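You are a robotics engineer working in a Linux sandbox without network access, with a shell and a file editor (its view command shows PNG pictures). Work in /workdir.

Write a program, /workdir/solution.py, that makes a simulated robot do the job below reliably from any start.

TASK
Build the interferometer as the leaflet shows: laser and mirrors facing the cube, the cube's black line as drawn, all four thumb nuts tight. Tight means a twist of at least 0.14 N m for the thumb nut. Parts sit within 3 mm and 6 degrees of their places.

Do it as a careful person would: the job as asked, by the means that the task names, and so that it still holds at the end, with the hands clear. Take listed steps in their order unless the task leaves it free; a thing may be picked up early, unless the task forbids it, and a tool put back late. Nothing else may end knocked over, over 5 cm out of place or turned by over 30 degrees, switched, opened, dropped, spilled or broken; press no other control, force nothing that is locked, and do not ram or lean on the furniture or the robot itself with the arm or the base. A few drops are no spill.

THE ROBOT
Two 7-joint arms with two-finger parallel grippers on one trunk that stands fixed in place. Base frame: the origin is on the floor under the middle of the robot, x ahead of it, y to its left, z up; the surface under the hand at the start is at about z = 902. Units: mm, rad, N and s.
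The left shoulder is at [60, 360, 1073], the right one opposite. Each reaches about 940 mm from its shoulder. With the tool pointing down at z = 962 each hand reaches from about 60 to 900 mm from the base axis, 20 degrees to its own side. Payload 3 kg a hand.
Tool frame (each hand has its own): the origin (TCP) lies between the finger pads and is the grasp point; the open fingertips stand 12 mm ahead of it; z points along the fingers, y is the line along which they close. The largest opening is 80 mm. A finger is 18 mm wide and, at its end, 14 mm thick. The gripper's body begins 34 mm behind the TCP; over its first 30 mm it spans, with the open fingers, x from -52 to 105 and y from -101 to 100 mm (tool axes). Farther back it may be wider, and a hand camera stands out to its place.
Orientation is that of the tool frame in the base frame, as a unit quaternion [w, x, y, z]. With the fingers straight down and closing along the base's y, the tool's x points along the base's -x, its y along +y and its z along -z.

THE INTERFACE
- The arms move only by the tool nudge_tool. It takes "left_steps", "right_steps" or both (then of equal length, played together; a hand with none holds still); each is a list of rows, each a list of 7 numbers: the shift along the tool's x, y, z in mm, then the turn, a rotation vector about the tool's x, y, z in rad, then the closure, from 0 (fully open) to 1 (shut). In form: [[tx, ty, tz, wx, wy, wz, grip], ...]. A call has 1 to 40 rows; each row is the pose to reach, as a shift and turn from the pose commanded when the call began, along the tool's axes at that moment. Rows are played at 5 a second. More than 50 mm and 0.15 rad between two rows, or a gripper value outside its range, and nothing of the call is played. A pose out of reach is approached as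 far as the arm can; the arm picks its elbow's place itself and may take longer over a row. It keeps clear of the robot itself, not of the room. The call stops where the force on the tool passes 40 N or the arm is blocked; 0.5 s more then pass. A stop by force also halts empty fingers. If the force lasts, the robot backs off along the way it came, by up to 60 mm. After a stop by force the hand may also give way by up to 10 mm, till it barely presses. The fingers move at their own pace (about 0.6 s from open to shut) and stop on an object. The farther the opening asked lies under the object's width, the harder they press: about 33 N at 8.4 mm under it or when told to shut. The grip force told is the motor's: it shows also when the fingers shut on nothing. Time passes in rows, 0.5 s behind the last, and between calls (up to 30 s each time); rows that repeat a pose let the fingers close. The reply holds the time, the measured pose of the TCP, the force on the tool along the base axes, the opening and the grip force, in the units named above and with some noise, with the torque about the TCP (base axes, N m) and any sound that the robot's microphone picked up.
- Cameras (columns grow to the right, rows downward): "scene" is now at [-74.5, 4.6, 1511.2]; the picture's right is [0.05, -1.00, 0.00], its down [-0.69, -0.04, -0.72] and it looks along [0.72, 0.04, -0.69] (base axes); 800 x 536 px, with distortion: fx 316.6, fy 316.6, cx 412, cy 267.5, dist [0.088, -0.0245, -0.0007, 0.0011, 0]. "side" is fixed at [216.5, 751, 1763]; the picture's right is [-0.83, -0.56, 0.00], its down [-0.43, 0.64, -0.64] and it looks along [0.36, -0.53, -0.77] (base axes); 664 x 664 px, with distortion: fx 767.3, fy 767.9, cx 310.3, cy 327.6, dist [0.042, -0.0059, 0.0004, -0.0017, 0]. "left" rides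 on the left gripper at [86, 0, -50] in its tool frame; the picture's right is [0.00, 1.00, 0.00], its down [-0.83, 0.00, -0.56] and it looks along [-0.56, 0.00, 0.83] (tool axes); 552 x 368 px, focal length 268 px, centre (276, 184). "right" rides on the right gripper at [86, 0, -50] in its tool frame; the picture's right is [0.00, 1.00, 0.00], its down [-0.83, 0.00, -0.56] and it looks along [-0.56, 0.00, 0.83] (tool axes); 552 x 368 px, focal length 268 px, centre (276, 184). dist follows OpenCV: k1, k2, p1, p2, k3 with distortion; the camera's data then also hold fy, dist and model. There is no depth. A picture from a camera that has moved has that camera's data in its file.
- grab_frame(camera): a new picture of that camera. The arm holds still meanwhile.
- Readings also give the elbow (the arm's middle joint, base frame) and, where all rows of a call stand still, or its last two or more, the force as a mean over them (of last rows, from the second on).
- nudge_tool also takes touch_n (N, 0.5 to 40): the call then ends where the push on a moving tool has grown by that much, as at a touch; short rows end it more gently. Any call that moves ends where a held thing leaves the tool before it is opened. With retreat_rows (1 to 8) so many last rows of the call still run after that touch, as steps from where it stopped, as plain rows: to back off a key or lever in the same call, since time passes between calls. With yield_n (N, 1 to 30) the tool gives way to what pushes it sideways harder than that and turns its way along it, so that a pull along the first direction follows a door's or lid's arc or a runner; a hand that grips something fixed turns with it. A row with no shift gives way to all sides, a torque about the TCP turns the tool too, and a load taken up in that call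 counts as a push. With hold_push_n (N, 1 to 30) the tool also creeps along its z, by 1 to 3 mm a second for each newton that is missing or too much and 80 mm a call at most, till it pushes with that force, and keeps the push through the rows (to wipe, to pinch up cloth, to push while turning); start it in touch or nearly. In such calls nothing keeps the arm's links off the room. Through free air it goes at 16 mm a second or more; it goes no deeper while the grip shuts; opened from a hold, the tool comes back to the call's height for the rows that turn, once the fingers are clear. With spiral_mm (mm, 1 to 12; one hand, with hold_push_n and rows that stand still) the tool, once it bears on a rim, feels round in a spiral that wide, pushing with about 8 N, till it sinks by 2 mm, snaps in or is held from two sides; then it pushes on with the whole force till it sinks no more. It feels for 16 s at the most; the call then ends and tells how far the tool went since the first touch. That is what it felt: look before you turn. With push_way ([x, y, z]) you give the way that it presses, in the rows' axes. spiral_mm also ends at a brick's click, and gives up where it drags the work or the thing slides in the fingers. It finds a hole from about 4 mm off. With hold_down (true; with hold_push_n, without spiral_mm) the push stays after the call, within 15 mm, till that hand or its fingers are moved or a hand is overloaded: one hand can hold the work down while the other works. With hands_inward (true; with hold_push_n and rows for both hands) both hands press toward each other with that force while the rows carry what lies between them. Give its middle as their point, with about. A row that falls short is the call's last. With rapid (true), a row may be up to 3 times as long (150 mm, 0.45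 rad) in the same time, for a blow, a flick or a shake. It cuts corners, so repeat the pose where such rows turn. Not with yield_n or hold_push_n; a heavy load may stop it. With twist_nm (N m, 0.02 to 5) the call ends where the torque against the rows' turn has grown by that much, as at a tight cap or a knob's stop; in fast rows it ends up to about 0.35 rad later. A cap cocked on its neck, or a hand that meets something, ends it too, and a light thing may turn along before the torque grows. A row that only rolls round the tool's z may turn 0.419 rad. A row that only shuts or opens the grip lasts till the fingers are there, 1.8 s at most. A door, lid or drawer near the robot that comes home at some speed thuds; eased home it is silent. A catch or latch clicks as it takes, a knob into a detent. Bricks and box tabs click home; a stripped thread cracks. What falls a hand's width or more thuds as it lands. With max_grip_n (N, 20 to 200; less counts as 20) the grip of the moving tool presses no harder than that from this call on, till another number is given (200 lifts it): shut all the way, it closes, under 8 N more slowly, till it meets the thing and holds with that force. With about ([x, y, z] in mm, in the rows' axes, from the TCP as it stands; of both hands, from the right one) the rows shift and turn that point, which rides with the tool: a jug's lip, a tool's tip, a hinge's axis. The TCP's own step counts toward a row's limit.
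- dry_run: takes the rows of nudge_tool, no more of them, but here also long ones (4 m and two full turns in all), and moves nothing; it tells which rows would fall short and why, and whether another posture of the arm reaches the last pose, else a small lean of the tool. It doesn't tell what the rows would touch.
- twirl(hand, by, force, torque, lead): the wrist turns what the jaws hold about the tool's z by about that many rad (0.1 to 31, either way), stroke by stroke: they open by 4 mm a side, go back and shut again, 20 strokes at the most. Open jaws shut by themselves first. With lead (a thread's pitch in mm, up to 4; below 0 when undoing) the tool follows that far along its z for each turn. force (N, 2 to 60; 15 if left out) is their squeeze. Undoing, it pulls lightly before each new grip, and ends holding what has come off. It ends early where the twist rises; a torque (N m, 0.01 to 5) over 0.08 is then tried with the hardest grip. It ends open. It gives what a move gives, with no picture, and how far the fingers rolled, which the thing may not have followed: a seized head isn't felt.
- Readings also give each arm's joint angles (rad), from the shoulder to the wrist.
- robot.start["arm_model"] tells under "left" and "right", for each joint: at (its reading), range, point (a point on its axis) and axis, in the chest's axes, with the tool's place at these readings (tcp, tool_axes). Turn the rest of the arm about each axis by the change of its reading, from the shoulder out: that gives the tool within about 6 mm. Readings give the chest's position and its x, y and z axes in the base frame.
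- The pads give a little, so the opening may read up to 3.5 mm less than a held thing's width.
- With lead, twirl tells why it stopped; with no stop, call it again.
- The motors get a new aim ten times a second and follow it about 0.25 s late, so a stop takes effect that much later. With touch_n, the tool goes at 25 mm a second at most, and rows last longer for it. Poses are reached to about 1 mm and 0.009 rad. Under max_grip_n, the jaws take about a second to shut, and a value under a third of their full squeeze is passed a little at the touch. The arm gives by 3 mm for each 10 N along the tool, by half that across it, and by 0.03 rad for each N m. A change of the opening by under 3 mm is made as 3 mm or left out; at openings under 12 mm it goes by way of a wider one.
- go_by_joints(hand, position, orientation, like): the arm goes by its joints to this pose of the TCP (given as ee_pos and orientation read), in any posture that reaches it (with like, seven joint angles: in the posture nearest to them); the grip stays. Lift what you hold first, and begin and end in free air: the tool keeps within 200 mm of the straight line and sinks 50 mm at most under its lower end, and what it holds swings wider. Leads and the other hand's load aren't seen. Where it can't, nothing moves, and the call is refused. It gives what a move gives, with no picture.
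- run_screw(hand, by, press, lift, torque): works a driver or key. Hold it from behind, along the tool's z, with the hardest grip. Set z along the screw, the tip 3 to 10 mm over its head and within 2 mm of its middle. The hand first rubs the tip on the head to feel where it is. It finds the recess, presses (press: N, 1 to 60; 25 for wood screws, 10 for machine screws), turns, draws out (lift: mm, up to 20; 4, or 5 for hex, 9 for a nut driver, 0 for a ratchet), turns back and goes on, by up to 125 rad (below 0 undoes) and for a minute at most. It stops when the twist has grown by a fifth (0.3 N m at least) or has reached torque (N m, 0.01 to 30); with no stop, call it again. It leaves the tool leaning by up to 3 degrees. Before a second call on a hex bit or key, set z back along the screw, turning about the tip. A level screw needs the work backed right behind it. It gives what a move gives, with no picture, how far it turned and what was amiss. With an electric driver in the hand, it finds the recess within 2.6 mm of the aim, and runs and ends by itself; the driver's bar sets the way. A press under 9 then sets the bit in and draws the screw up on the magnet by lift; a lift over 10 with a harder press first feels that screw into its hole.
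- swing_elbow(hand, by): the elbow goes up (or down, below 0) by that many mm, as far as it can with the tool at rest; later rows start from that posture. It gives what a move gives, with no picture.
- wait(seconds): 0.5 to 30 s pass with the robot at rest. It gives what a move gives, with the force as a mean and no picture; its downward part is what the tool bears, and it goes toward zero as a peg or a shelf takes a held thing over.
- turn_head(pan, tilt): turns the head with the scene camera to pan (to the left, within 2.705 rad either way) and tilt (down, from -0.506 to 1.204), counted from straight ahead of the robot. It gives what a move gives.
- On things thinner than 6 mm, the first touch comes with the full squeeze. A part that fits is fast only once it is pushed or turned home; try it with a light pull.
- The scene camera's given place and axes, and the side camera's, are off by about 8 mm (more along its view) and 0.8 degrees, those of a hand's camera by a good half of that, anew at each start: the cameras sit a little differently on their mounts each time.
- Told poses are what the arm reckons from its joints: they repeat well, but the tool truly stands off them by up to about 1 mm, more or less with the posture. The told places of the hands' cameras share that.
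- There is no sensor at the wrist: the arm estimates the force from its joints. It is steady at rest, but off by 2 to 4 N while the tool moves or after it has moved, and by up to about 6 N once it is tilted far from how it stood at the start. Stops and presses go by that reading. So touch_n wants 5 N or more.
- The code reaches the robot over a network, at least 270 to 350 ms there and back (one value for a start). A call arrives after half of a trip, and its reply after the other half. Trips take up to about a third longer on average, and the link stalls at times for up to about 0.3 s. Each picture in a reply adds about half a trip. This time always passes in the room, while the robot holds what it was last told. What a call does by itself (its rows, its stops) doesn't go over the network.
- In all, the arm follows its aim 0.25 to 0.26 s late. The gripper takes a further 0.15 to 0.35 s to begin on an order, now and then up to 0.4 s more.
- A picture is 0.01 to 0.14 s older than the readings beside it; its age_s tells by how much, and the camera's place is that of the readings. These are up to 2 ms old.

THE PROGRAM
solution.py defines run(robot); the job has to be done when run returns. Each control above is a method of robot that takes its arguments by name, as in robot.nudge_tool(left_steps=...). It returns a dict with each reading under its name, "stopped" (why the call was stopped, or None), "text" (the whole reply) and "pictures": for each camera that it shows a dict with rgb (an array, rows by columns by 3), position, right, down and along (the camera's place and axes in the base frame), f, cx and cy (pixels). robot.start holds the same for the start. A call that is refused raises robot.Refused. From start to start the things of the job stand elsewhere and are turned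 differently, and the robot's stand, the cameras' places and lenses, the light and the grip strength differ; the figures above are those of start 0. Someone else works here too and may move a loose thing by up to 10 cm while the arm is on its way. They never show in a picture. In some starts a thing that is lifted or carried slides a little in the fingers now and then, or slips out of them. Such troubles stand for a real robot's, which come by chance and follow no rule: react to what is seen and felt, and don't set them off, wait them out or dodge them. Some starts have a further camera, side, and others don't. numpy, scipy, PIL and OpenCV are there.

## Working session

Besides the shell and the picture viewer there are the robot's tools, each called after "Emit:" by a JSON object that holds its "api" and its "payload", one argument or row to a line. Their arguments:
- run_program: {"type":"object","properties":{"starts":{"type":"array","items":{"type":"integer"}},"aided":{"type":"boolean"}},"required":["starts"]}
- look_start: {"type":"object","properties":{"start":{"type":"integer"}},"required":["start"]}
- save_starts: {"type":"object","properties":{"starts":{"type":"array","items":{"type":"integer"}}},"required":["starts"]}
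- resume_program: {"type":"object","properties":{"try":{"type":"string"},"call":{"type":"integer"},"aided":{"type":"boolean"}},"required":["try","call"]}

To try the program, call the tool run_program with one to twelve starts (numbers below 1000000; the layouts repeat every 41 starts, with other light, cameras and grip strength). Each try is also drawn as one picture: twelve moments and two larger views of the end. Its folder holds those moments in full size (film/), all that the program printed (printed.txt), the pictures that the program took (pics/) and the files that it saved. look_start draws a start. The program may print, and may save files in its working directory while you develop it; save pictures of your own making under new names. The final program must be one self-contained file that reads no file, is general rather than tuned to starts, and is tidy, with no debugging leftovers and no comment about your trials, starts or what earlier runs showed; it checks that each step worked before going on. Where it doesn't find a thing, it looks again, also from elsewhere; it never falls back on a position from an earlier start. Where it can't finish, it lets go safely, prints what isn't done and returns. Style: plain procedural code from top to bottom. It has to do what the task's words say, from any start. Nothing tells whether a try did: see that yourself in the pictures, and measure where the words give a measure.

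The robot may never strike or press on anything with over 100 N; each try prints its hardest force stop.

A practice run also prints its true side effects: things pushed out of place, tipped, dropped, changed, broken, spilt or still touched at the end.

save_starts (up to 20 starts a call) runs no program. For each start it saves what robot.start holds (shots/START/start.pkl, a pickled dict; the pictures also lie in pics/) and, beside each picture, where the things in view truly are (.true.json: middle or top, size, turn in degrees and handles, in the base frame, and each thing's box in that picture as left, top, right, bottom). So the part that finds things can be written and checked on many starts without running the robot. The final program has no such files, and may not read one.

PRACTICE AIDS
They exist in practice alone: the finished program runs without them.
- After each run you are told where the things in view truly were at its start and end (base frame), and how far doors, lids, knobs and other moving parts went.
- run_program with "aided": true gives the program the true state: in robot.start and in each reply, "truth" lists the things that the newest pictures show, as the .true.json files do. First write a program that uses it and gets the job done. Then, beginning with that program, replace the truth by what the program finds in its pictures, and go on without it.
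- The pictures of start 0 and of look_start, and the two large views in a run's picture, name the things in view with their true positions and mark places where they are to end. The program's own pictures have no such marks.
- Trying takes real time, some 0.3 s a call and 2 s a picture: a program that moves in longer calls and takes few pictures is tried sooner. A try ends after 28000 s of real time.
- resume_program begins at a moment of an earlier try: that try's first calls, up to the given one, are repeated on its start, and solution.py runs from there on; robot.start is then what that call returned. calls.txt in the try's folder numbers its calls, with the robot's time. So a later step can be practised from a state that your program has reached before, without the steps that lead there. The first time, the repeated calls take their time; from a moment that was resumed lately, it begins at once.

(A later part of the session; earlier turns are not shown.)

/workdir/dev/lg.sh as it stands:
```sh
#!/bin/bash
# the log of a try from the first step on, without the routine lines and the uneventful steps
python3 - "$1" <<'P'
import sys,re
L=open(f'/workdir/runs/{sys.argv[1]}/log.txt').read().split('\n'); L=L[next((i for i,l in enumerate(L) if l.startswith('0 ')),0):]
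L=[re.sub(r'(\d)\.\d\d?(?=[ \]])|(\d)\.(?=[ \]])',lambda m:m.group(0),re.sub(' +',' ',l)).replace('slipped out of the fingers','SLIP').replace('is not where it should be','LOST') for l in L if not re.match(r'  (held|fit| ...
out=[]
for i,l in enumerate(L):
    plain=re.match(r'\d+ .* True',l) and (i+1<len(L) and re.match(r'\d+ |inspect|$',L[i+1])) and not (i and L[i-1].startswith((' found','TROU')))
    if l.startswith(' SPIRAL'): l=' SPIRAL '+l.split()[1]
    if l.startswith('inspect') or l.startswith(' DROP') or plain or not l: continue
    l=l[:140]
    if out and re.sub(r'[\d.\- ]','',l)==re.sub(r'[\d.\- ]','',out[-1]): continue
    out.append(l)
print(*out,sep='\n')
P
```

Emit:
{"api": "run_program", "payload": {
  "starts": [27,68,45,46,47,48,49,50,51,52,53,54]
}}

```text
start 27: the program ran to its end; ended at 2234 s after 825 calls; force stops 0; side effects: none; picture: runs/026_start27/film.png
truly, at the start (base frame, mm): cell mount middle [490.0, 44.0, 922.0], turned 61.0 degrees; cell mount middle [595.0, -365.0, 924.0], turned 125.0 degrees; mirror cell middle [778.0, -262.0, 933.0], turned -89.0 degrees; mirror cell middle [779.0, -317.0, 933.0], turned -89.0 degrees; lens cell middle [777.0, -207.0, 933.0], turned -89.0 degrees; lens holder middle [752.0, 350.0, 924.0], turned -45.0 degrees; prism table middle [499.0, 508.0, 916.0], turned 157.0 degrees; splitter cube middle [606.0, 355.0, 915.0], turned 159.0 degrees; viewing screen middle [630.0, 513.0, 936.0], turned -9.0 degrees; laser riser middle [441.0, 198.0, 915.0], turned 3.0 degrees; laser head middle [874.0, 356.0, 915.0], turned -34.0 degrees; clamp bridge middle [488.0, 302.0, 918.0], turned -41.0 degrees; thumb nut middle [675.0, -186.0, 912.0], turned 11.0 degrees; thumb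 nut middle [445.0, -211.0, 910.0], turned 142.0 degrees; thumb nut middle [489.0, -307.0, 910.0], turned 123.0 degrees; thumb nut middle [617.0, -195.0, 912.0], turned 14.0 degrees
truly, at the end (base frame, mm): cell mount middle [788.0, 62.0, 934.0], turned 0.0 degrees; cell mount middle [685.0, -41.0, 934.0], turned -91.0 degrees; mirror cell middle [760.0, 63.0, 959.0], turned 0.0 degrees; mirror cell middle [685.0, -12.0, 959.0], turned -90.0 degrees; lens cell middle [684.0, 128.0, 959.0], turned -89.0 degrees; lens holder middle [685.0, 128.0, 934.0], turned 91.0 degrees; prism table middle [685.0, 63.0, 928.0], turned 90.0 degrees; splitter cube middle [684.0, 62.0, 952.0], turned 90.0 degrees; viewing screen middle [612.0, 63.0, 946.0], turned -90.0 degrees; laser riser middle [685.0, 210.0, 927.0], turned 90.0 degrees; laser head middle [686.0, 206.0, 952.0], turned -90.0 degrees; clamp bridge middle [685.0, 210.0, 956.0], turned -90.0 degrees; thumb nut middle [662.0, 210.0, 985.0], turned -118.0 degrees; thumb nut middle [709.0, 210.0, 985.0], turned 174.0 degrees; thumb nut middle [685.0, -64.0, 932.0], turned 131.0 degrees; thumb nut middle [812.0, 63.0, 932.0], turned -72.0 degrees
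Trouble: the thumb nut slipped out of the fingers.
Trouble: the thumb nut slipped out of the fingers.
Trouble: the lens holder slipped out of the fingers.
Trouble: the lens cell slipped out of the fingers.
The interferometer is built.

start 68: the program ran to its end; ended at 2357 s after 861 calls; force stops 0; side effects: none; picture: runs/026_start68/film.png
truly, at the start (base frame, mm): cell mount middle [490.0, 44.0, 922.0], turned 61.0 degrees; cell mount middle [595.0, -365.0, 924.0], turned 125.0 degrees; mirror cell middle [778.0, -262.0, 933.0], turned -89.0 degrees; mirror cell middle [779.0, -317.0, 933.0], turned -89.0 degrees; lens cell middle [777.0, -207.0, 933.0], turned -89.0 degrees; lens holder middle [752.0, 350.0, 924.0], turned -45.0 degrees; prism table middle [499.0, 508.0, 916.0], turned 157.0 degrees; splitter cube middle [606.0, 355.0, 915.0], turned 159.0 degrees; viewing screen middle [630.0, 513.0, 936.0], turned -9.0 degrees; laser riser middle [441.0, 198.0, 915.0], turned 3.0 degrees; laser head middle [874.0, 356.0, 915.0], turned -34.0 degrees; clamp bridge middle [488.0, 302.0, 918.0], turned -41.0 degrees; thumb nut middle [675.0, -186.0, 912.0], turned 11.0 degrees; thumb nut middle [445.0, -211.0, 910.0], turned 142.0 degrees; thumb nut middle [489.0, -307.0, 910.0], turned 123.0 degrees; thumb nut middle [617.0, -195.0, 912.0], turned 14.0 degrees
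truly, at the end (base frame, mm): cell mount middle [789.0, 62.0, 934.0], turned 0.0 degrees; cell mount middle [684.0, -40.0, 934.0], turned -90.0 degrees; mirror cell middle [761.0, 62.0, 959.0], turned 0.0 degrees; mirror cell middle [685.0, -11.0, 959.0], turned -90.0 degrees; lens cell middle [685.0, 128.0, 959.0], turned -90.0 degrees; lens holder middle [685.0, 128.0, 934.0], turned -90.0 degrees; prism table middle [685.0, 63.0, 928.0], turned 90.0 degrees; splitter cube middle [685.0, 63.0, 952.0], turned 90.0 degrees; viewing screen middle [612.0, 63.0, 946.0], turned -90.0 degrees; laser riser middle [686.0, 209.0, 927.0], turned 91.0 degrees; laser head middle [686.0, 205.0, 952.0], turned -89.0 degrees; clamp bridge middle [685.0, 210.0, 956.0], turned -90.0 degrees; thumb nut middle [812.0, 63.0, 932.0], turned 20.0 degrees; thumb nut middle [709.0, 210.0, 985.0], turned -175.0 degrees; thumb nut middle [662.0, 210.0, 985.0], turned 60.0 degrees; thumb nut middle [685.0, -64.0, 932.0], turned 3.0 degrees
Trouble: the thumb nut slipped out of the fingers.
Trouble: the lens cell slipped out of the fingers.
The interferometer is built.

start 45: the program ran to its end; ended at 2230 s after 772 calls; force stops 0; side effects: none; picture: runs/026_start45/film.png
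truly, at the start (base frame, mm): cell mount middle [589.0, -363.0, 924.0], turned -75.0 degrees; cell mount middle [592.0, -540.0, 924.0], turned 155.0 degrees; mirror cell middle [721.0, -368.0, 933.0], turned -95.0 degrees; mirror cell middle [717.0, -423.0, 933.0], turned -95.0 degrees; lens cell middle [726.0, -313.0, 933.0], turned -95.0 degrees; lens holder middle [661.0, 188.0, 924.0], turned 80.0 degrees; prism table middle [618.0, 311.0, 918.0], turned -136.0 degrees; splitter cube middle [929.0, 261.0, 913.0], turned 112.0 degrees; viewing screen middle [722.0, 428.0, 934.0], turned 45.0 degrees; laser riser middle [392.0, 33.0, 915.0], turned 169.0 degrees; laser head middle [582.0, 214.0, 916.0], turned -62.0 degrees; clamp bridge middle [758.0, 184.0, 920.0], turned 3.0 degrees; thumb nut middle [493.0, -172.0, 910.0], turned 6.0 degrees; thumb nut middle [451.0, -223.0, 910.0], turned 87.0 degrees; thumb nut middle [713.0, -506.0, 912.0], turned 43.0 degrees; thumb nut middle [382.0, -445.0, 910.0], turned -179.0 degrees
truly, at the end (base frame, mm): cell mount middle [738.0, -88.0, 934.0], turned 1.0 degrees; cell mount middle [635.0, -191.0, 934.0], turned -89.0 degrees; mirror cell middle [635.0, -162.0, 959.0], turned -90.0 degrees; mirror cell middle [710.0, -88.0, 959.0], turned 0.0 degrees; lens cell middle [636.0, -22.0, 959.0], turned -90.0 degrees; lens holder middle [635.0, -22.0, 934.0], turned 90.0 degrees; prism table middle [635.0, -87.0, 928.0], turned 90.0 degrees; splitter cube middle [635.0, -88.0, 952.0], turned 90.0 degrees; viewing screen middle [562.0, -87.0, 946.0], turned -90.0 degrees; laser riser middle [636.0, 60.0, 927.0], turned 91.0 degrees; laser head middle [636.0, 56.0, 952.0], turned -88.0 degrees; clamp bridge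 middle [635.0, 60.0, 956.0], turned -90.0 degrees; thumb nut middle [659.0, 60.0, 985.0], turned 13.0 degrees; thumb nut middle [762.0, -87.0, 932.0], turned 22.0 degrees; thumb nut middle [635.0, -214.0, 932.0], turned 33.0 degrees; thumb nut middle [612.0, 60.0, 985.0], turned 170.0 degrees
Trouble: the cell mount is not where it should be.
The interferometer is built.

start 46: the program ran to its end; ended at 2324 s after 842 calls; force stops 0; side effects: none; picture: runs/026_start46/film.png
truly, at the start (base frame, mm): cell mount middle [399.0, -133.0, 922.0], turned -65.0 degrees; cell mount middle [461.0, -455.0, 922.0], turned -17.0 degrees; mirror cell middle [792.0, -328.0, 933.0], turned -87.0 degrees; mirror cell middle [794.0, -383.0, 933.0], turned -87.0 degrees; lens cell middle [789.0, -273.0, 933.0], turned -87.0 degrees; lens holder middle [888.0, 275.0, 922.0], turned 53.0 degrees; prism table middle [666.0, 210.0, 918.0], turned 62.0 degrees; splitter cube middle [596.0, 312.0, 915.0], turned -58.0 degrees; viewing screen middle [495.0, 228.0, 934.0], turned 126.0 degrees; laser riser middle [727.0, 387.0, 917.0], turned -152.0 degrees; laser head middle [825.0, 468.0, 915.0], turned 92.0 degrees; clamp bridge middle [805.0, 239.0, 920.0], turned 169.0 degrees; thumb nut middle [675.0, -267.0, 912.0], turned -141.0 degrees; thumb nut middle [676.0, -546.0, 910.0], turned -166.0 degrees; thumb nut middle [562.0, -80.0, 910.0], turned 157.0 degrees; thumb nut middle [960.0, -375.0, 910.0], turned 126.0 degrees
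truly, at the end (base frame, mm): cell mount middle [685.0, -141.0, 934.0], turned -90.0 degrees; cell mount middle [788.0, -37.0, 934.0], turned 0.0 degrees; mirror cell middle [685.0, -112.0, 959.0], turned -90.0 degrees; mirror cell middle [760.0, -37.0, 959.0], turned 0.0 degrees; lens cell middle [686.0, 28.0, 959.0], turned -89.0 degrees; lens holder middle [686.0, 28.0, 934.0], turned 91.0 degrees; prism table middle [685.0, -37.0, 928.0], turned 90.0 degrees; splitter cube middle [685.0, -38.0, 952.0], turned -90.0 degrees; viewing screen middle [612.0, -37.0, 946.0], turned 90.0 degrees; laser riser middle [685.0, 111.0, 927.0], turned 90.0 degrees; laser head middle [685.0, 107.0, 952.0], turned -89.0 degrees; clamp bridge middle [685.0, 111.0, 956.0], turned 90.0 degrees; thumb nut middle [812.0, -37.0, 932.0], turned 96.0 degrees; thumb nut middle [708.0, 110.0, 985.0], turned -65.0 degrees; thumb nut middle [685.0, -164.0, 932.0], turned -162.0 degrees; thumb nut middle [661.0, 110.0, 985.0], turned 143.0 degrees
Trouble: the splitter cube is not where it should be.
Trouble: the clamp bridge slipped out of the fingers.
Trouble: the thumb nut slipped out of the fingers.
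The interferometer is built.

start 47: the program ran to its end; ended at 2084 s after 787 calls; force stops 0; side effects: none; picture: runs/026_start47/film.png
truly, at the start (base frame, mm): cell mount middle [596.0, -287.0, 924.0], turned 150.0 degrees; cell mount middle [348.0, -242.0, 922.0], turned -10.0 degrees; mirror cell middle [710.0, -307.0, 933.0], turned -90.0 degrees; mirror cell middle [710.0, -362.0, 933.0], turned -90.0 degrees; lens cell middle [710.0, -252.0, 933.0], turned -90.0 degrees; lens holder middle [464.0, 480.0, 922.0], turned 24.0 degrees; prism table middle [549.0, 340.0, 918.0], turned -146.0 degrees; splitter cube middle [575.0, 271.0, 915.0], turned 176.0 degrees; viewing screen middle [371.0, 221.0, 934.0], turned -129.0 degrees; laser riser middle [662.0, 253.0, 917.0], turned -118.0 degrees; laser head middle [360.0, 343.0, 914.0], turned 112.0 degrees; clamp bridge middle [837.0, 325.0, 918.0], turned -103.0 degrees; thumb nut middle [308.0, -142.0, 910.0], turned 76.0 degrees; thumb nut middle [833.0, -427.0, 910.0], turned 0.0 degrees; thumb nut middle [420.0, -376.0, 910.0], turned -139.0 degrees; thumb nut middle [515.0, -324.0, 912.0], turned 91.0 degrees
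truly, at the end (base frame, mm): cell mount middle [585.0, -141.0, 934.0], turned -90.0 degrees; cell mount middle [688.0, -37.0, 934.0], turned 0.0 degrees; mirror cell middle [585.0, -112.0, 959.0], turned -90.0 degrees; mirror cell middle [660.0, -37.0, 959.0], turned 0.0 degrees; lens cell middle [584.0, 29.0, 959.0], turned -90.0 degrees; lens holder middle [584.0, 28.0, 934.0], turned -90.0 degrees; prism table middle [585.0, -37.0, 928.0], turned 90.0 degrees; splitter cube middle [586.0, -38.0, 952.0], turned 90.0 degrees; viewing screen middle [512.0, -37.0, 946.0], turned 90.0 degrees; laser riser middle [584.0, 110.0, 927.0], turned -91.0 degrees; laser head middle [585.0, 106.0, 952.0], turned -91.0 degrees; clamp bridge middle [585.0, 110.0, 956.0], turned -90.0 degrees; thumb nut middle [585.0, -164.0, 932.0], turned 63.0 degrees; thumb nut middle [561.0, 110.0, 985.0], turned -7.0 degrees; thumb nut middle [609.0, 110.0, 985.0], turned -133.0 degrees; thumb nut middle [712.0, -37.0, 932.0], turned 44.0 degrees
Trouble: the cell mount slipped out of the fingers.
Trouble: the cell mount slipped out of the fingers.
Trouble: the lens cell slipped out of the fingers.
Trouble: the viewing screen is not where it should be.
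The interferometer is built.

start 48: the program ran to its end; ended at 2307 s after 832 calls; force stops 0; side effects: none; picture: runs/026_start48/film.png
truly, at the start (base frame, mm): cell mount middle [513.0, -329.0, 922.0], turned -124.0 degrees; cell mount middle [521.0, -59.0, 922.0], turned -174.0 degrees; mirror cell middle [795.0, -266.0, 933.0], turned -87.0 degrees; mirror cell middle [798.0, -321.0, 933.0], turned -87.0 degrees; lens cell middle [793.0, -211.0, 933.0], turned -87.0 degrees; lens holder middle [693.0, 297.0, 924.0], turned -76.0 degrees; prism table middle [795.0, 327.0, 918.0], turned -4.0 degrees; splitter cube middle [539.0, 201.0, 913.0], turned 51.0 degrees; viewing screen middle [467.0, 369.0, 934.0], turned 83.0 degrees; laser riser middle [905.0, 421.0, 915.0], turned 160.0 degrees; laser head middle [922.0, 505.0, 914.0], turned 154.0 degrees; clamp bridge middle [625.0, 376.0, 920.0], turned 18.0 degrees; thumb nut middle [719.0, -264.0, 912.0], turned 103.0 degrees; thumb nut middle [601.0, -356.0, 912.0], turned -78.0 degrees; thumb nut middle [689.0, -447.0, 910.0], turned -19.0 degrees; thumb nut middle [677.0, -388.0, 912.0], turned -98.0 degrees
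truly, at the end (base frame, mm): cell mount middle [685.0, -91.0, 934.0], turned -90.0 degrees; cell mount middle [788.0, 13.0, 934.0], turned 0.0 degrees; mirror cell middle [686.0, -62.0, 959.0], turned -90.0 degrees; mirror cell middle [760.0, 14.0, 959.0], turned 0.0 degrees; lens cell middle [686.0, 78.0, 959.0], turned -90.0 degrees; lens holder middle [685.0, 78.0, 934.0], turned -90.0 degrees; prism table middle [685.0, 13.0, 928.0], turned 90.0 degrees; splitter cube middle [685.0, 12.0, 952.0], turned 90.0 degrees; viewing screen middle [612.0, 13.0, 946.0], turned 90.0 degrees; laser riser middle [685.0, 160.0, 927.0], turned 90.0 degrees; laser head middle [685.0, 155.0, 952.0], turned -90.0 degrees; clamp bridge middle [685.0, 160.0, 956.0], turned -90.0 degrees; thumb nut middle [709.0, 160.0, 985.0], turned 61.0 degrees; thumb nut middle [685.0, -114.0, 932.0], turned -91.0 degrees; thumb nut middle [662.0, 160.0, 985.0], turned -48.0 degrees; thumb nut middle [812.0, 13.0, 932.0], turned 7.0 degrees
Trouble: the cell mount is not where it should be.
Trouble: the cell mount is not where it should be.
The interferometer is built.

start 49: the program ran to its end; ended at 2293 s after 799 calls; force stops 0; side effects: none; picture: runs/026_start49/film.png
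truly, at the start (base frame, mm): cell mount middle [631.0, -265.0, 924.0], turned -173.0 degrees; cell mount middle [472.0, -327.0, 924.0], turned 162.0 degrees; mirror cell middle [745.0, -321.0, 933.0], turned -93.0 degrees; mirror cell middle [742.0, -376.0, 933.0], turned -93.0 degrees; lens cell middle [747.0, -266.0, 933.0], turned -93.0 degrees; lens holder middle [714.0, 246.0, 924.0], turned 23.0 degrees; prism table middle [550.0, 418.0, 918.0], turned 23.0 degrees; splitter cube middle [506.0, 79.0, 913.0], turned 56.0 degrees; viewing screen middle [398.0, 143.0, 934.0], turned 80.0 degrees; laser riser middle [927.0, 318.0, 915.0], turned 11.0 degrees; laser head middle [720.0, 418.0, 916.0], turned 60.0 degrees; clamp bridge middle [589.0, 241.0, 920.0], turned -135.0 degrees; thumb nut middle [426.0, -152.0, 910.0], turned 28.0 degrees; thumb nut middle [397.0, -518.0, 910.0], turned -160.0 degrees; thumb nut middle [846.0, -489.0, 910.0], turned 78.0 degrees; thumb nut middle [533.0, -233.0, 912.0], turned 146.0 degrees
truly, at the end (base frame, mm): cell mount middle [635.0, -141.0, 934.0], turned -90.0 degrees; cell mount middle [738.0, -37.0, 934.0], turned 1.0 degrees; mirror cell middle [635.0, -112.0, 959.0], turned -90.0 degrees; mirror cell middle [710.0, -38.0, 959.0], turned 1.0 degrees; lens cell middle [636.0, 28.0, 959.0], turned -90.0 degrees; lens holder middle [635.0, 28.0, 934.0], turned -90.0 degrees; prism table middle [635.0, -38.0, 928.0], turned 90.0 degrees; splitter cube middle [636.0, -37.0, 952.0], turned -90.0 degrees; viewing screen middle [562.0, -38.0, 946.0], turned 90.0 degrees; laser riser middle [634.0, 110.0, 927.0], turned -89.0 degrees; laser head middle [635.0, 106.0, 952.0], turned -88.0 degrees; clamp bridge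 middle [635.0, 110.0, 956.0], turned -90.0 degrees; thumb nut middle [635.0, -164.0, 932.0], turned -17.0 degrees; thumb nut middle [659.0, 110.0, 985.0], turned 148.0 degrees; thumb nut middle [612.0, 110.0, 985.0], turned 74.0 degrees; thumb nut middle [762.0, -37.0, 932.0], turned 77.0 degrees
Trouble: the thumb nut slipped out of the fingers.
Trouble: the mirror cell slipped out of the fingers.
Trouble: the laser riser is not where it should be.
Trouble: the viewing screen is not where it should be.
The interferometer is built.

start 50: the program ran to its end; ended at 2560 s after 917 calls; force stops 0; side effects: none; picture: runs/026_start50/film.png
truly, at the start (base frame, mm): cell mount middle [702.0, -471.0, 924.0], turned -170.0 degrees; cell mount middle [330.0, -343.0, 922.0], turned 24.0 degrees; mirror cell middle [606.0, -323.0, 933.0], turned -66.0 degrees; mirror cell middle [628.0, -373.0, 933.0], turned -66.0 degrees; lens cell middle [583.0, -272.0, 933.0], turned -66.0 degrees; lens holder middle [567.0, 294.0, 924.0], turned 44.0 degrees; prism table middle [646.0, 357.0, 918.0], turned -4.0 degrees; splitter cube middle [685.0, 189.0, 915.0], turned 18.0 degrees; viewing screen middle [416.0, 15.0, 934.0], turned 20.0 degrees; laser riser middle [597.0, 471.0, 917.0], turned -47.0 degrees; laser head middle [453.0, 354.0, 916.0], turned 75.0 degrees; clamp bridge middle [745.0, 137.0, 918.0], turned -179.0 degrees; thumb nut middle [493.0, -368.0, 912.0], turned -154.0 degrees; thumb nut middle [439.0, -77.0, 910.0], turned -137.0 degrees; thumb nut middle [393.0, -442.0, 910.0], turned -157.0 degrees; thumb nut middle [889.0, -352.0, 910.0], turned -9.0 degrees
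truly, at the end (base frame, mm): cell mount middle [689.0, -37.0, 934.0], turned 0.0 degrees; cell mount middle [585.0, -141.0, 934.0], turned -90.0 degrees; mirror cell middle [585.0, -112.0, 959.0], turned -90.0 degrees; mirror cell middle [660.0, -37.0, 959.0], turned 0.0 degrees; lens cell middle [585.0, 28.0, 959.0], turned -90.0 degrees; lens holder middle [585.0, 28.0, 934.0], turned 90.0 degrees; prism table middle [585.0, -37.0, 928.0], turned 90.0 degrees; splitter cube middle [586.0, -38.0, 952.0], turned -90.0 degrees; viewing screen middle [512.0, -37.0, 946.0], turned 90.0 degrees; laser riser middle [586.0, 110.0, 927.0], turned -90.0 degrees; laser head middle [586.0, 106.0, 952.0], turned -90.0 degrees; clamp bridge middle [584.0, 110.0, 956.0], turned 90.0 degrees; thumb nut middle [712.0, -37.0, 932.0], turned 161.0 degrees; thumb nut middle [585.0, -164.0, 932.0], turned 101.0 degrees; thumb nut middle [608.0, 110.0, 985.0], turned -124.0 degrees; thumb nut middle [561.0, 110.0, 985.0], turned -142.0 degrees
Trouble: the thumb nut is not where it should be.
Trouble: the prism table slipped out of the fingers.
Trouble: the prism table slipped out of the fingers.
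Trouble: the laser head slipped out of the fingers.
Trouble: the laser head slipped out of the fingers.
Trouble: the thumb nut slipped out of the fingers.
The interferometer is built.

start 51: the program ran to its end; ended at 2003 s after 721 calls; force stops 0; side effects: none; picture: runs/026_start51/film.png
truly, at the start (base frame, mm): cell mount middle [419.0, -491.0, 922.0], turned 14.0 degrees; cell mount middle [361.0, -342.0, 922.0], turned 110.0 degrees; mirror cell middle [693.0, -361.0, 933.0], turned -96.0 degrees; mirror cell middle [687.0, -416.0, 933.0], turned -96.0 degrees; lens cell middle [699.0, -306.0, 933.0], turned -96.0 degrees; lens holder middle [500.0, 378.0, 924.0], turned 69.0 degrees; prism table middle [827.0, 256.0, 916.0], turned 176.0 degrees; splitter cube middle [524.0, 191.0, 915.0], turned 167.0 degrees; viewing screen middle [895.0, 336.0, 934.0], turned -3.0 degrees; laser riser middle [599.0, 263.0, 917.0], turned 101.0 degrees; laser head middle [351.0, 267.0, 914.0], turned -51.0 degrees; clamp bridge middle [664.0, 356.0, 920.0], turned -102.0 degrees; thumb nut middle [562.0, -270.0, 912.0], turned 27.0 degrees; thumb nut middle [600.0, -493.0, 910.0], turned -36.0 degrees; thumb nut middle [624.0, -251.0, 912.0], turned -48.0 degrees; thumb nut middle [669.0, -497.0, 910.0], turned 57.0 degrees
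truly, at the end (base frame, mm): cell mount middle [688.0, -37.0, 934.0], turned 0.0 degrees; cell mount middle [585.0, -141.0, 934.0], turned -90.0 degrees; mirror cell middle [585.0, -112.0, 959.0], turned -89.0 degrees; mirror cell middle [659.0, -38.0, 959.0], turned 0.0 degrees; lens cell middle [584.0, 29.0, 959.0], turned -90.0 degrees; lens holder middle [585.0, 28.0, 934.0], turned 90.0 degrees; prism table middle [585.0, -37.0, 928.0], turned 90.0 degrees; splitter cube middle [585.0, -38.0, 952.0], turned -90.0 degrees; viewing screen middle [512.0, -37.0, 946.0], turned 90.0 degrees; laser riser middle [585.0, 110.0, 927.0], turned 90.0 degrees; laser head middle [585.0, 106.0, 952.0], turned -90.0 degrees; clamp bridge middle [585.0, 110.0, 956.0], turned -90.0 degrees; thumb nut middle [712.0, -37.0, 932.0], turned -28.0 degrees; thumb nut middle [585.0, -164.0, 932.0], turned -27.0 degrees; thumb nut middle [561.0, 110.0, 985.0], turned -99.0 degrees; thumb nut middle [608.0, 110.0, 985.0], turned 95.0 degrees
The interferometer is built.

start 52: the program ran to its end; ended at 1894 s after 701 calls; force stops 0; side effects: none; picture: runs/026_start52/film.png
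truly, at the start (base frame, mm): cell mount middle [545.0, -323.0, 924.0], turned 118.0 degrees; cell mount middle [444.0, -342.0, 924.0], turned -103.0 degrees; mirror cell middle [668.0, -267.0, 933.0], turned -79.0 degrees; mirror cell middle [678.0, -321.0, 933.0], turned -79.0 degrees; lens cell middle [658.0, -213.0, 933.0], turned -79.0 degrees; lens holder middle [515.0, 543.0, 922.0], turned -101.0 degrees; prism table middle [525.0, 266.0, 918.0], turned -177.0 degrees; splitter cube middle [444.0, 224.0, 913.0], turned -156.0 degrees; viewing screen middle [361.0, 339.0, 934.0], turned 174.0 degrees; laser riser middle [539.0, 416.0, 917.0], turned 121.0 degrees; laser head middle [687.0, 334.0, 916.0], turned 1.0 degrees; clamp bridge middle [597.0, 294.0, 920.0], turned -125.0 degrees; thumb nut middle [626.0, -391.0, 912.0], turned 102.0 degrees; thumb nut middle [421.0, -95.0, 910.0], turned 65.0 degrees; thumb nut middle [810.0, -204.0, 910.0], turned 65.0 degrees; thumb nut middle [558.0, -198.0, 912.0], turned 136.0 degrees
truly, at the end (base frame, mm): cell mount middle [585.0, -90.0, 934.0], turned -90.0 degrees; cell mount middle [688.0, 13.0, 934.0], turned 0.0 degrees; mirror cell middle [585.0, -61.0, 959.0], turned -90.0 degrees; mirror cell middle [659.0, 14.0, 959.0], turned 0.0 degrees; lens cell middle [586.0, 79.0, 959.0], turned -90.0 degrees; lens holder middle [585.0, 78.0, 934.0], turned -90.0 degrees; prism table middle [585.0, 13.0, 928.0], turned 90.0 degrees; splitter cube middle [585.0, 12.0, 952.0], turned 91.0 degrees; viewing screen middle [512.0, 13.0, 946.0], turned 90.0 degrees; laser riser middle [584.0, 160.0, 927.0], turned 90.0 degrees; laser head middle [584.0, 156.0, 952.0], turned -90.0 degrees; clamp bridge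 middle [586.0, 160.0, 956.0], turned -90.0 degrees; thumb nut middle [585.0, -114.0, 932.0], turned 104.0 degrees; thumb nut middle [712.0, 13.0, 932.0], turned -10.0 degrees; thumb nut middle [562.0, 160.0, 985.0], turned 19.0 degrees; thumb nut middle [609.0, 160.0, 985.0], turned 121.0 degrees
Trouble: the laser riser is not where it should be.
The interferometer is built.

start 53: the program ran to its end; ended at 2238 s after 841 calls; force stops 0; side effects: none; picture: runs/026_start53/film.png
truly, at the start (base frame, mm): cell mount middle [545.0, -374.0, 924.0], turned -31.0 degrees; cell mount middle [421.0, -533.0, 924.0], turned 162.0 degrees; mirror cell middle [647.0, -448.0, 933.0], turned -95.0 degrees; mirror cell middle [643.0, -503.0, 933.0], turned -95.0 degrees; lens cell middle [652.0, -393.0, 933.0], turned -95.0 degrees; lens holder middle [610.0, 160.0, 924.0], turned -105.0 degrees; prism table middle [336.0, 41.0, 916.0], turned 128.0 degrees; splitter cube middle [699.0, 213.0, 915.0], turned -44.0 degrees; viewing screen middle [365.0, 182.0, 934.0], turned 102.0 degrees; laser riser middle [811.0, 366.0, 915.0], turned -110.0 degrees; laser head middle [625.0, 257.0, 916.0], turned -72.0 degrees; clamp bridge middle [917.0, 204.0, 918.0], turned 63.0 degrees; thumb nut middle [416.0, -106.0, 910.0], turned -56.0 degrees; thumb nut middle [379.0, -325.0, 910.0], turned -128.0 degrees; thumb nut middle [624.0, -310.0, 912.0], turned -18.0 degrees; thumb nut middle [545.0, -449.0, 912.0], turned 108.0 degrees
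truly, at the end (base frame, mm): cell mount middle [688.0, -137.0, 934.0], turned 0.0 degrees; cell mount middle [585.0, -240.0, 934.0], turned -91.0 degrees; mirror cell middle [585.0, -212.0, 959.0], turned -91.0 degrees; mirror cell middle [660.0, -137.0, 959.0], turned 1.0 degrees; lens cell middle [585.0, -73.0, 959.0], turned -90.0 degrees; lens holder middle [585.0, -73.0, 934.0], turned -90.0 degrees; prism table middle [585.0, -137.0, 928.0], turned 90.0 degrees; splitter cube middle [585.0, -138.0, 952.0], turned -90.0 degrees; viewing screen middle [512.0, -137.0, 946.0], turned 90.0 degrees; laser riser middle [584.0, 11.0, 927.0], turned -90.0 degrees; laser head middle [585.0, 6.0, 952.0], turned -90.0 degrees; clamp bridge middle [585.0, 10.0, 956.0], turned -90.0 degrees; thumb nut middle [712.0, -137.0, 932.0], turned -139.0 degrees; thumb nut middle [562.0, 10.0, 985.0], turned -109.0 degrees; thumb nut middle [609.0, 10.0, 985.0], turned -68.0 degrees; thumb nut middle [585.0, -264.0, 932.0], turned 119.0 degrees
Trouble: the mirror cell slipped out of the fingers.
Trouble: the thumb nut slipped out of the fingers.
The interferometer is built.

start 54: the program ran to its end; ended at 2188 s after 785 calls; force stops 0; side effects: none; picture: runs/026_start54/film.png
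truly, at the start (base frame, mm): cell mount middle [391.0, 172.0, 922.0], turned 121.0 degrees; cell mount middle [839.0, -340.0, 922.0], turned -24.0 degrees; mirror cell middle [680.0, -223.0, 933.0], turned -71.0 degrees; mirror cell middle [697.0, -275.0, 933.0], turned -71.0 degrees; lens cell middle [662.0, -171.0, 933.0], turned -71.0 degrees; lens holder middle [663.0, 373.0, 924.0], turned -16.0 degrees; prism table middle [523.0, 415.0, 918.0], turned 88.0 degrees; splitter cube middle [509.0, 284.0, 915.0], turned 12.0 degrees; viewing screen middle [608.0, 340.0, 936.0], turned -77.0 degrees; laser riser middle [624.0, 471.0, 917.0], turned 128.0 degrees; laser head middle [829.0, 465.0, 914.0], turned 59.0 degrees; clamp bridge middle [489.0, 517.0, 920.0], turned -95.0 degrees; thumb nut middle [532.0, -157.0, 912.0], turned -110.0 degrees; thumb nut middle [611.0, -372.0, 910.0], turned -8.0 degrees; thumb nut middle [365.0, -9.0, 910.0], turned -79.0 degrees; thumb nut middle [346.0, -237.0, 910.0], turned 99.0 degrees
truly, at the end (base frame, mm): cell mount middle [688.0, 62.0, 934.0], turned 1.0 degrees; cell mount middle [585.0, -41.0, 934.0], turned -90.0 degrees; mirror cell middle [585.0, -12.0, 959.0], turned -90.0 degrees; mirror cell middle [660.0, 62.0, 959.0], turned 1.0 degrees; lens cell middle [584.0, 129.0, 959.0], turned -90.0 degrees; lens holder middle [585.0, 128.0, 934.0], turned -90.0 degrees; prism table middle [586.0, 63.0, 928.0], turned 90.0 degrees; splitter cube middle [586.0, 63.0, 952.0], turned -91.0 degrees; viewing screen middle [512.0, 63.0, 946.0], turned 90.0 degrees; laser riser middle [586.0, 210.0, 927.0], turned 89.0 degrees; laser head middle [586.0, 207.0, 952.0], turned -91.0 degrees; clamp bridge middle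 [585.0, 210.0, 956.0], turned -90.0 degrees; thumb nut middle [609.0, 210.0, 985.0], turned -129.0 degrees; thumb nut middle [585.0, -64.0, 932.0], turned -2.0 degrees; thumb nut middle [712.0, 63.0, 932.0], turned -31.0 degrees; thumb nut middle [562.0, 210.0, 985.0], turned -44.0 degrees
Trouble: the thumb nut slipped out of the fingers.
Trouble: the viewing screen is not where it should be.
The interferometer is built.
```

```bash
cd /workdir; for r in runs/026_*; do echo "== $r"; dev/lg.sh $(basename $r); done 2>&1 | cut -c1-150 | head -230
```

```text
== runs/026_start27
4 mirror cell right True 1.38 40.0 [-3.28 0. 46.56] tilts [15. 15.] 
 SPIRAL 23.03
11 thumb nut right False 1.08 22.0 [-3. 0. 18.] tilts [1. 0.] 
11 thumb nut left True 0.58 22.0 [-3. 0. 18.] tilts [2. 0.] 
TROUBLE (11,): the thumb nut SLIP 507 [-199.3 30.6 30.6] [-173.3 -437.4 319.4]
 found thumb nut 0.83 [-198.6 28.8 -12.2 -0.1 -0.9 0.1]
11 thumb nut left True 0.59 22.0 [-3. 0. 18.] tilts [1. 0.] 
12 thumb nut right True 1.44 22.0 [-1.15 0. 21.77] tilts [21. 22.] 
TROUBLE (12,): the thumb nut SLIP 613 [-180.9 363.4 320.3] [ -69. -185.5 58.2]
 found thumb nut 0.88 [ -73.2 -205.3 1. 94.1 -83.3 -122.4]
12 thumb nut right True 2.22 22.0 [-6.93 0. 21.38] tilts [54. 37.] 
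13 lens holder left True 0.67 48.0 [ 0.39 0. 39.14] tilts [7. 7.] 
TROUBLE (13,): the lens holder SLIP 709 [-26.8 288.9 52.1] [-173.3 -438.5 319.8]
 found lens holder 0.89 [ 8.9 287.8 -11.7 -1. -0.4 136.5]
13 lens holder left True 0.91 48.0 [ 0.39 0. 25.47] tilts [7. 8.] 
 SPIRAL 8.2
14 lens cell right True 0.9 9.0 [ 0. 9.39 44.21] tilts [8. 7.] 
TROUBLE (14,): the lens cell SLIP 754 [-180.6 363.9 320.4] [ 84.8 -269.9 62.9]
 at seat 0.68 True [ 92.9 -269.6 -7.7 -0.5 -0.1 -88.7]
== runs/026_start45
0 cell mount right True 0.75 48.0 [-28.75 0. 22.75] tilts [0. 0.] 
 SPIRAL 19.93
TROUBLE (0,): the cell mount LOST 72 [-127.1 514.6 321.5] [73.7 1.1 84. ]
 at seat 0.41 False [102.3 1.1 13.9 0.2 0.2 0.7]
 found cell mount 0.85 [104.6 0.6 12.8 -0.5 -23.4 -2.3]
0 cell mount right True 0.84 40.0 [25.5 0. 14.6] tilts [23. 0.] 
 SPIRAL 10.32
2 thumb nut right True 0.6 22.0 [-3. 0. 18.] tilts [1. 0.] 
 SLID 33 0.74 [-3.1 0.1 1.7 -0. -0.2 -0. ]
 SPIRAL 14.21
3 thumb nut right True 0.59 22.0 [-3. 0. 18.] tilts [3. 0.] 
 twirl None 32.9 [-0.4 0.3 -0. 0. 0. 27.1] 
4 mirror cell right True 0.4 9.0 [ 0. 0. 43.] tilts [1. 0.] 
 SLID 48 0.82 [-2.4 0. 1. -0. -0.9 0.1]
5 mirror cell right True 0.43 9.0 [ 0. 0. 43.] tilts [1. 0.] 
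 SLID 54 0.93 [-3.9 -0. 3.1 -0.4 0.3 -0.1]
7 splitter cube left False 0.52 28.0 [-0.33 -1.48 20.33] tilts [32. 30.] 0.12
8 laser riser right True 0.83 59.0 [34. 0. 16.] tilts [1. 0.] 
 SPIRAL 39.11
11 thumb nut right True 0.6 22.0 [-3. 0. 18.] tilts [2. 0.] 
 twirl None 34.3 [-1. 0.2 -0.7 0. 0.3 31.3] 
== runs/026_start46
1 cell mount right True 0.58 40.0 [25.3 0. 14.6] tilts [0. 0.] 
 SPIRAL 24.75
4 mirror cell right True 0.64 9.0 [ 0. -9. 43.] tilts [1. 0.] 
 SLID 41 0.88 [-4.5 -0. 2.7 0. 2.6 0. ]
 SPIRAL 2.71
6 prism table left False 2.38 54.0 [-0. 0. 16.5] tilts [1. 0.] 
7 splitter cube left True 0.43 25.4 [-0. 0. 21.05] tilts [1. 0.] 
TROUBLE (7,): the splitter cube LOST 394 [-87. 349.7 10.7] [-180. -389.8 318.6]
 found splitter cube 0.82 [-16.3 281.5 -9.8 0.2 -0.9 -57.8]
7 splitter cube left True 0.43 25.4 [-0. 0. 21.05] tilts [1. 0.] 
10 clamp bridge left True 0.34 62.0 [-0. 0. 27.4] tilts [1. 0.] 
TROUBLE (10,): the clamp bridge SLIP 479 [ 58.5 207.8 107.3] [-180.2 -389.8 318.6]
 found clamp bridge 0.97 [ 51.4 243.7 -2.3 -62. -73.2 -62.8]
10 clamp bridge left False 1.87 62.0 [-9.77 0. 22.33] tilts [22. 68.] -0.22 
11 thumb nut right True 1.21 22.0 [ 0.78 0. 21.9 ] tilts [17. 15.] 
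 SPIRAL 15.59
12 thumb nut right False 2.0 22.0 [ 1.83 0. 21.38] tilts [41. 38.] 
TROUBLE (12,): the thumb nut SLIP 636 [-177.3 465.4 319.1] [ 183.4 -303.3 38.8]
 found thumb nut 0.84 [ 214.9 -317.5 -13.3 -0.7 -2.8 -2.1]
12 thumb nut right True 1.35 22.0 [-4.37 0. 21.9 ] tilts [18. 15.] 
 twirl None 32.8 [ 0.6 -0.9 0.8 0. -0.1 28.7] 
13 lens holder left False 1.12 24.0 [ 0. 1.15 20.77] tilts [23. 22.] 
== runs/026_start47
1 cell mount right True 0.76 48.0 [-28.75 0. 36.4 ] tilts [0. 0.] 
TROUBLE (1,): the cell mount SLIP 86 [-81.1 462.9 319.8] [ 29.6 -221.9 51. ]
 found cell mount 0.9 [ 15.8 -244. -10.9 -0.4 0.5 160.9]
1 cell mount right True 1.05 18.0 [-28.7 14.67 46. ] tilts [0. 0.] 
TROUBLE (1,): the cell mount SLIP 107 [-81.2 462.8 319.9] [ 23.9 -152.3 105. ]
 at seat 0.03 False [ -0.2 -104. -0.3 -0.2 0.1 -90.2]
 found cell mount 0.9 [ 44.1 -229.3 -11.1 0.3 -0.2 -119.9]
1 cell mount right True 1.06 18.0 [-28.7 14.67 46. ] tilts [0. 0.] 
8 laser riser left True 0.87 59.0 [34. 0. 21.5] tilts [1. 0.] 
 SPIRAL 40.24
9 laser head left True 1.43 28.0 [-20.39 0. 22.97] tilts [8. 7.] 
 SLID 74 0.82 [-1.2 0. 1. 0.3 -0.3 0.2]
12 thumb nut right True 0.61 22.0 [-3. 0. 18.] tilts [3. 0.] 
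 SPIRAL 15.1
14 lens cell right True 0.44 9.0 [ 0. 0. 43.] tilts [1. 0.] 
TROUBLE (14,): the lens cell SLIP 702 [-80.8 463.3 320.4] [ -93.7 -142.2 65.3]
 found lens cell 0.84 [ -77.7 -159.2 -12.9 -0.3 -0.1 -91.2]
14 lens cell right True 0.44 9.0 [ 0. 0. 43.] tilts [0. 0.] 
15 viewing screen left True 0.42 4.0 [ 8. 0. 39.75] tilts [0. 0.] 
TROUBLE (15,): the viewing screen LOST 741 [-209.6 263. 86. ] [ -77. -391.5 319.9]
 found viewing screen 0.84 [-215.5 256.8 -11.7 -0.4 0.4 51.2]
15 viewing screen left True 0.45 4.0 [ 8. 0. 39.75] tilts [0. 0.] 
== runs/026_start48
0 cell mount left True 1.01 48.0 [-29.14 0. 22.72] tilts [7. 7.] 
TROUBLE (0,): the cell mount LOST 52 [-135. -68.6 84.5] [-177.5 -440.5 321.1]
 found cell mount 0.86 [-146.6 -19.9 -12.6 0.9 0. -157.9]
0 cell mount left True 1.02 48.0 [-29.14 0. 30.47] tilts [7. 7.] 
1 cell mount right True 0.67 48.0 [-28.75 0. 22.75] tilts [0. 0.] 
 SLID 24 0.45 [ 2.2 0.4 22.7 -0.3 -25.5 0.8]
 SPIRAL 6.97
TROUBLE (1,): the cell mount LOST 113 [-182. 414. 322.8] [ -1.1 -52. 99.3]
 at seat 0.41 False [ 2.5 -103.9 24.9 -0.1 -1.1 -85.6]
 found cell mount 0.93 [ 5.1 -102.3 14.4 -18.3 -20.1 -84.7]
1 cell mount right True 0.78 40.0 [25.3 0. 14.6] tilts [25. 0.] 
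9 laser head left False 2.12 28.0 [21.5 0. 28.6] tilts [30. 30.] 
11 thumb nut right True 1.44 22.0 [-4.15 0. 21.77] tilts [24. 22.] 
 SPIRAL 15.89
== runs/026_start49
3 thumb nut right True 0.59 22.0 [-3. 0. 18.] tilts [3. 0.] 
TROUBLE (3,): the thumb nut SLIP 192 [-127.7 464. 320. ] [-107.8 -165.4 39.3]
 found thumb nut 0.95 [-136.7 -153.9 -12.5 -1. -1.9 3.8]
3 thumb nut right True 0.59 22.0 [-3. 0. 18.] tilts [2. 0.] 
 SPIRAL 15.06
5 mirror cell right True 0.43 9.0 [ 0. 0. 43.] tilts [0. 0.] 
TROUBLE (5,): the mirror cell SLIP 322 [-127.6 464.1 319.9] [ 109.7 -284.5 61.3]
 at seat 0.8 True [ 108.6 -283.6 -7.1 -0.9 0.8 -92.5]
6 prism table left True 2.15 33.0 [ 0. -26.83 18.86] tilts [37. 38.] 
 SLID 58 0.87 [-0.5 -0. 1. -0.1 -3.3 -0.1]
7 splitter cube right True 0.6 25.4 [ 0. 0. 26.4] tilts [0. 0.] 
 SLID 64 0.99 [ 0.1 0. 2.5 0.1 1.3 -0.1]
8 laser riser left False 1.23 64.93 [15.55 0.6 26.56] tilts [32. 32.] 0.22
TROUBLE (8,): the laser riser LOST 422 [ -4.4 360.2 82.5] [-133.5 -388.5 320.5]
 found laser riser 0.68 [ -4.2 371.5 -12.8 -0.7 -0.2 82.1]
8 laser riser left True 0.86 59.0 [-34. 0. 22.4] tilts [1. 0.] 
 SPIRAL 24.8
11 thumb nut right True 0.77 22.0 [-3. 0. 18.] tilts [1. 0.] 
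 twirl None 32.8 [ 0.1 0.4 -0.1 0. 0. 28.7] 
15 viewing screen left True 0.39 4.0 [-0. 0. 39.75] tilts [1. 0.] 
TROUBLE (15,): the viewing screen LOST 750 [-235.6 181.9 87.3] [-130.9 -389.3 321.3]
 found viewing screen 0.71 [-235.6 180.9 -11.7 0. 0. 80.4]
15 viewing screen right True 0.39 4.0 [-0. 0. 39.75] tilts [0. 0.] 
== runs/026_start50
1 cell mount right True 1.74 48.0 [-21.53 0. 22.52] tilts [23. 22.] 
 SLID 22 0.79 [-8.3 0.1 22.5 -0.3 0.3 0.1]
2 thumb nut right True 0.6 22.0 [-3. 0. 18.] tilts [2. 0.] 
TROUBLE (2,): the thumb nut LOST 105 [-80. 462.5 321.3] [ -93.1 -331.8 6.3]
 found thumb nut 0.93 [-100. -255. -10.5 -0.5 -0.1 3.7]
2 thumb nut right True 0.59 22.0 [-3. 0. 18.] tilts [1. 0.] 
 twirl None 33.2 [ 1.2 -0.1 0.4 0. 0.1 38.2] 
6 prism table left True 2.65 33.0 [ 0. -26.5 25.6] tilts [30. 30.] 
TROUBLE (6,): the prism table SLIP 372 [ 10.3 171. 149.4] [ -77.5 -390.3 320.3]
 found prism table 0.87 [-85.1 204.5 15.4 109.6 30.9 109.7]
6 prism table left False 1.27 56.8 [-17.46 -0.33 15.16] tilts [26. 10.] 0.12
6 prism table left True 2.11 33.0 [ 0. -26.83 18.38] tilts [37. 38.] 
TROUBLE (6,): the prism table SLIP 425 [-25.7 -0.2 74.9] [ -77.5 -390.3 320.2]
 at seat 0.16 False [ 1.3 -0. 9.2 -0.9 0.2 89.2]
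 found prism table 0.96 [ 9.7 32.5 -1.2 -0.1 -0.6 36.6]
6 prism table left False 2.67 33.0 [ 0. 0. 26.] tilts [1. 0.] 
9 laser head left True 0.82 28.0 [20.39 0. 22.97] tilts [7. 7.] 
TROUBLE (9,): the laser head SLIP 544 [-125.3 376.8 40.6] [ -79.8 -390. 319.8]
 found laser head 0.97 [-132. 379.9 -10.8 -4.1 -3.5 91. ]
9 laser head left True 1.04 28.0 [-19.7 0. 29. ] tilts [5. 0.] 
TROUBLE (9,): the laser head SLIP 566 [-170.6 350.9 42.8] [ -79.5 -389.7 319.6]
 found laser head 1.01 [-173.5 385.4 -10.9 -0.1 -0.7 85.9]
9 laser head left True 0.82 28.0 [27.4 0. 29. ] tilts [1. 0.] 
12 thumb nut right True 1.19 22.0 [-3.78 0. 21.9 ] tilts [17. 15.] 
TROUBLE (12,): the thumb nut SLIP 723 [-79.4 464.8 320.1] [ 225.3 -313.4 33.7]
 found thumb nut 0.84 [ 255.5 -325.1 -2.1 83.7 36.8 -33.4]
12 thumb nut right False 2.89 22.0 [-6. 0. 12.1] tilts [0. 0.] 
== runs/026_start51
6 prism table left False 2.69 33.0 [ 0. 17.06 18.97] tilts [8. 8.] 
9 laser head left True 0.83 28.0 [20.39 0. 22.97] tilts [7. 8.] 
 SLID 70 0.78 [-1. 0. 1.2 -0.1 0.9 -0.3]
== runs/026_start52
8 laser riser left True 0.81 59.0 [34. 0. 16.] tilts [0. 0.] 
TROUBLE (8,): the laser riser LOST 369 [-29.1 374.5 30.7] [ -81.1 -441.2 318.3]
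 found laser riser 0.9 [ 28.5 399. -11.4 -0.3 -0.2 116.7]
8 laser riser left True 0.81 59.0 [34. 0. 16.] tilts [0. 0.] 
9 laser head left True 0.78 28.0 [27.4 0. 29. ] tilts [1. 0.] 
 SLID 68 0.93 [ 0.1 -0.1 0.5 -0.1 -2.9 -0.1]
11 thumb nut left True 0.6 22.0 [-3. 0. 18.] tilts [2. 0.] 
 twirl None 32.8 [ 0.3 0.9 0.1 0.2 -0.1 28.8] 
== runs/026_start53
3 thumb nut right True 0.59 22.0 [-3. 0. 18.] tilts [3. 0.] 
 SPIRAL 15.25
4 mirror cell right True 0.4 9.0 [ 0. 0. 43.] tilts [1. 0.] 
 SLID 41 0.86 [-1.7 0.1 0.7 -0. -0.7 0.1]
5 mirror cell right True 0.42 9.0 [ 0. 0. 43.] tilts [1. 0.] 
TROUBLE (5,): the mirror cell SLIP 329 [-77.5 449.7 320.6] [-62.8 -93.6 106.7]
 at seat 0.13 False [ -1.1 -73.9 43.6 0.2 0.3 -89.3]
 found mirror cell 0.94 [-114.5 -103.2 7.8 69.2 -69.4 -69.3]
5 mirror cell right False 1.89 9.0 [ 0. 3. 40.] tilts [0. 0.] 
10 clamp bridge left False 2.14 18.0 [ 0. 30.5 23.45] tilts [31. 30.] 
11 thumb nut right True 0.64 22.0 [-3. 0. 18.] tilts [1. 0.] 
TROUBLE (11,): the thumb nut SLIP 556 [-78.1 451. 320.6] [ -28.3 -181.3 32.3]
 found thumb nut 0.84 [ 0.8 -174.7 -10.2 -0.2 -1.2 0. ]
11 thumb nut right True 0.66 22.0 [-3. 0. 18.] tilts [1. 0.] 
 SLID 104 0.82 [-2.9 0.2 0.7 0. 4.7 -0.1]
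 SPIRAL 14.05
14 lens cell right True 0.43 9.0 [ 0. 0. 43.] tilts [1. 0.] 
 SPIRAL 24.04
== runs/026_start54
2 thumb nut left True 0.61 22.0 [-3. 0. 18.] tilts [2. 0.] 
 SLID 27 0.73 [-1.8 0. 0. -0.1 5.2 -0. ]
6 prism table left False 2.3 33.0 [ 0. 0. 19.] tilts [0. 0.] 
8 laser riser left True 0.86 59.0 [34. 0. 16.] tilts [0. 0.] 
 SPIRAL 66.94
9 laser head left True 0.88 28.0 [-20.39 0. 22.97] tilts [9. 7.] 
 SLID 71 0.77 [-1.9 0.2 1.5 -0.2 -1.5 -0.2]
10 clamp bridge left True 0.35 62.0 [ 0. 0. 27.4] tilts [1. 0.] 
 SPIRAL 51.9
11 thumb nut left True 0.59 22.0 [-3. 0. 18.] tilts [2. 0.] 
 SLID 82 0.65 [-2.2 0. 0.1 0. 4.2 -0. ]
 SPIRAL 15.19
12 thumb nut right True 0.99 22.0 [ 3.39 0. 21.97] tilts [7. 8.] 
TROUBLE (12,): the thumb nut SLIP 591 [-78.9 364.4 320.7] [-216.2 -211. 34.3]
 found thumb nut 0.89 [-227.5 -242.4 -12.4 -0.4 -1.1 -3.7]
12 thumb nut right True 0.88 22.0 [-2.29 0. 21.97] tilts [7. 7.] 
15 viewing screen left True 0.39 4.0 [ 0. 0. 39.75] tilts [1. 0.] 
TROUBLE (15,): the viewing screen LOST 728 [ 23.7 278.1 89.3] [ -78.6 -453.5 320.7]
 found viewing screen 0.78 [ 24.5 277.9 -10.9 -0.1 0.1 102.2]
15 viewing screen left True 0.69 4.0 [16. 0. 39.75] tilts [0. 0.] 
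== runs/026_start68
1 cell mount right True 0.72 48.0 [-28.75 0. 22.75] tilts [2. 0.] 
 SPIRAL 21.9
 SLID 23 0.71 [-1.1 0. -0.1 0.1 17.6 -0.2]
5 mirror cell right True 0.43 9.0 [ 0. 0. 43.] tilts [0. 0.] 
 SLID 48 0.88 [-3.4 0. 3.2 -0.1 -0. 0.1]
 SPIRAL 22.36
11 thumb nut right False 1.09 22.0 [-3. 0. 18.] tilts [2. 0.] 
TROUBLE (11,): the thumb nut SLIP 522 [-178. 365.6 321.5] [-240.8 -278. 30.3]
 found thumb nut 0.83 [-241.9 -274.1 -13. 0.5 -0.6 -2.3]
11 thumb nut right False 1.09 22.0 [-3. 0. 18.] tilts [1. 0.] 
14 lens cell right True 0.89 9.0 [ 0. 9.39 44.21] tilts [8. 7.] 
TROUBLE (14,): the lens cell SLIP 750 [-179.5 365.3 320.3] [ 40.8 -279.5 84.5]
 at seat 0.39 True [ 90.4 -268.2 7.4 1.8 6.9 -87.1]
 found lens cell 0.62 [ 73.7 -273.6 9.3 0.5 0.8 -88.2]
14 lens cell right True 0.92 9.0 [ 0. -9.39 44.21] tilts [7. 7.] 
```

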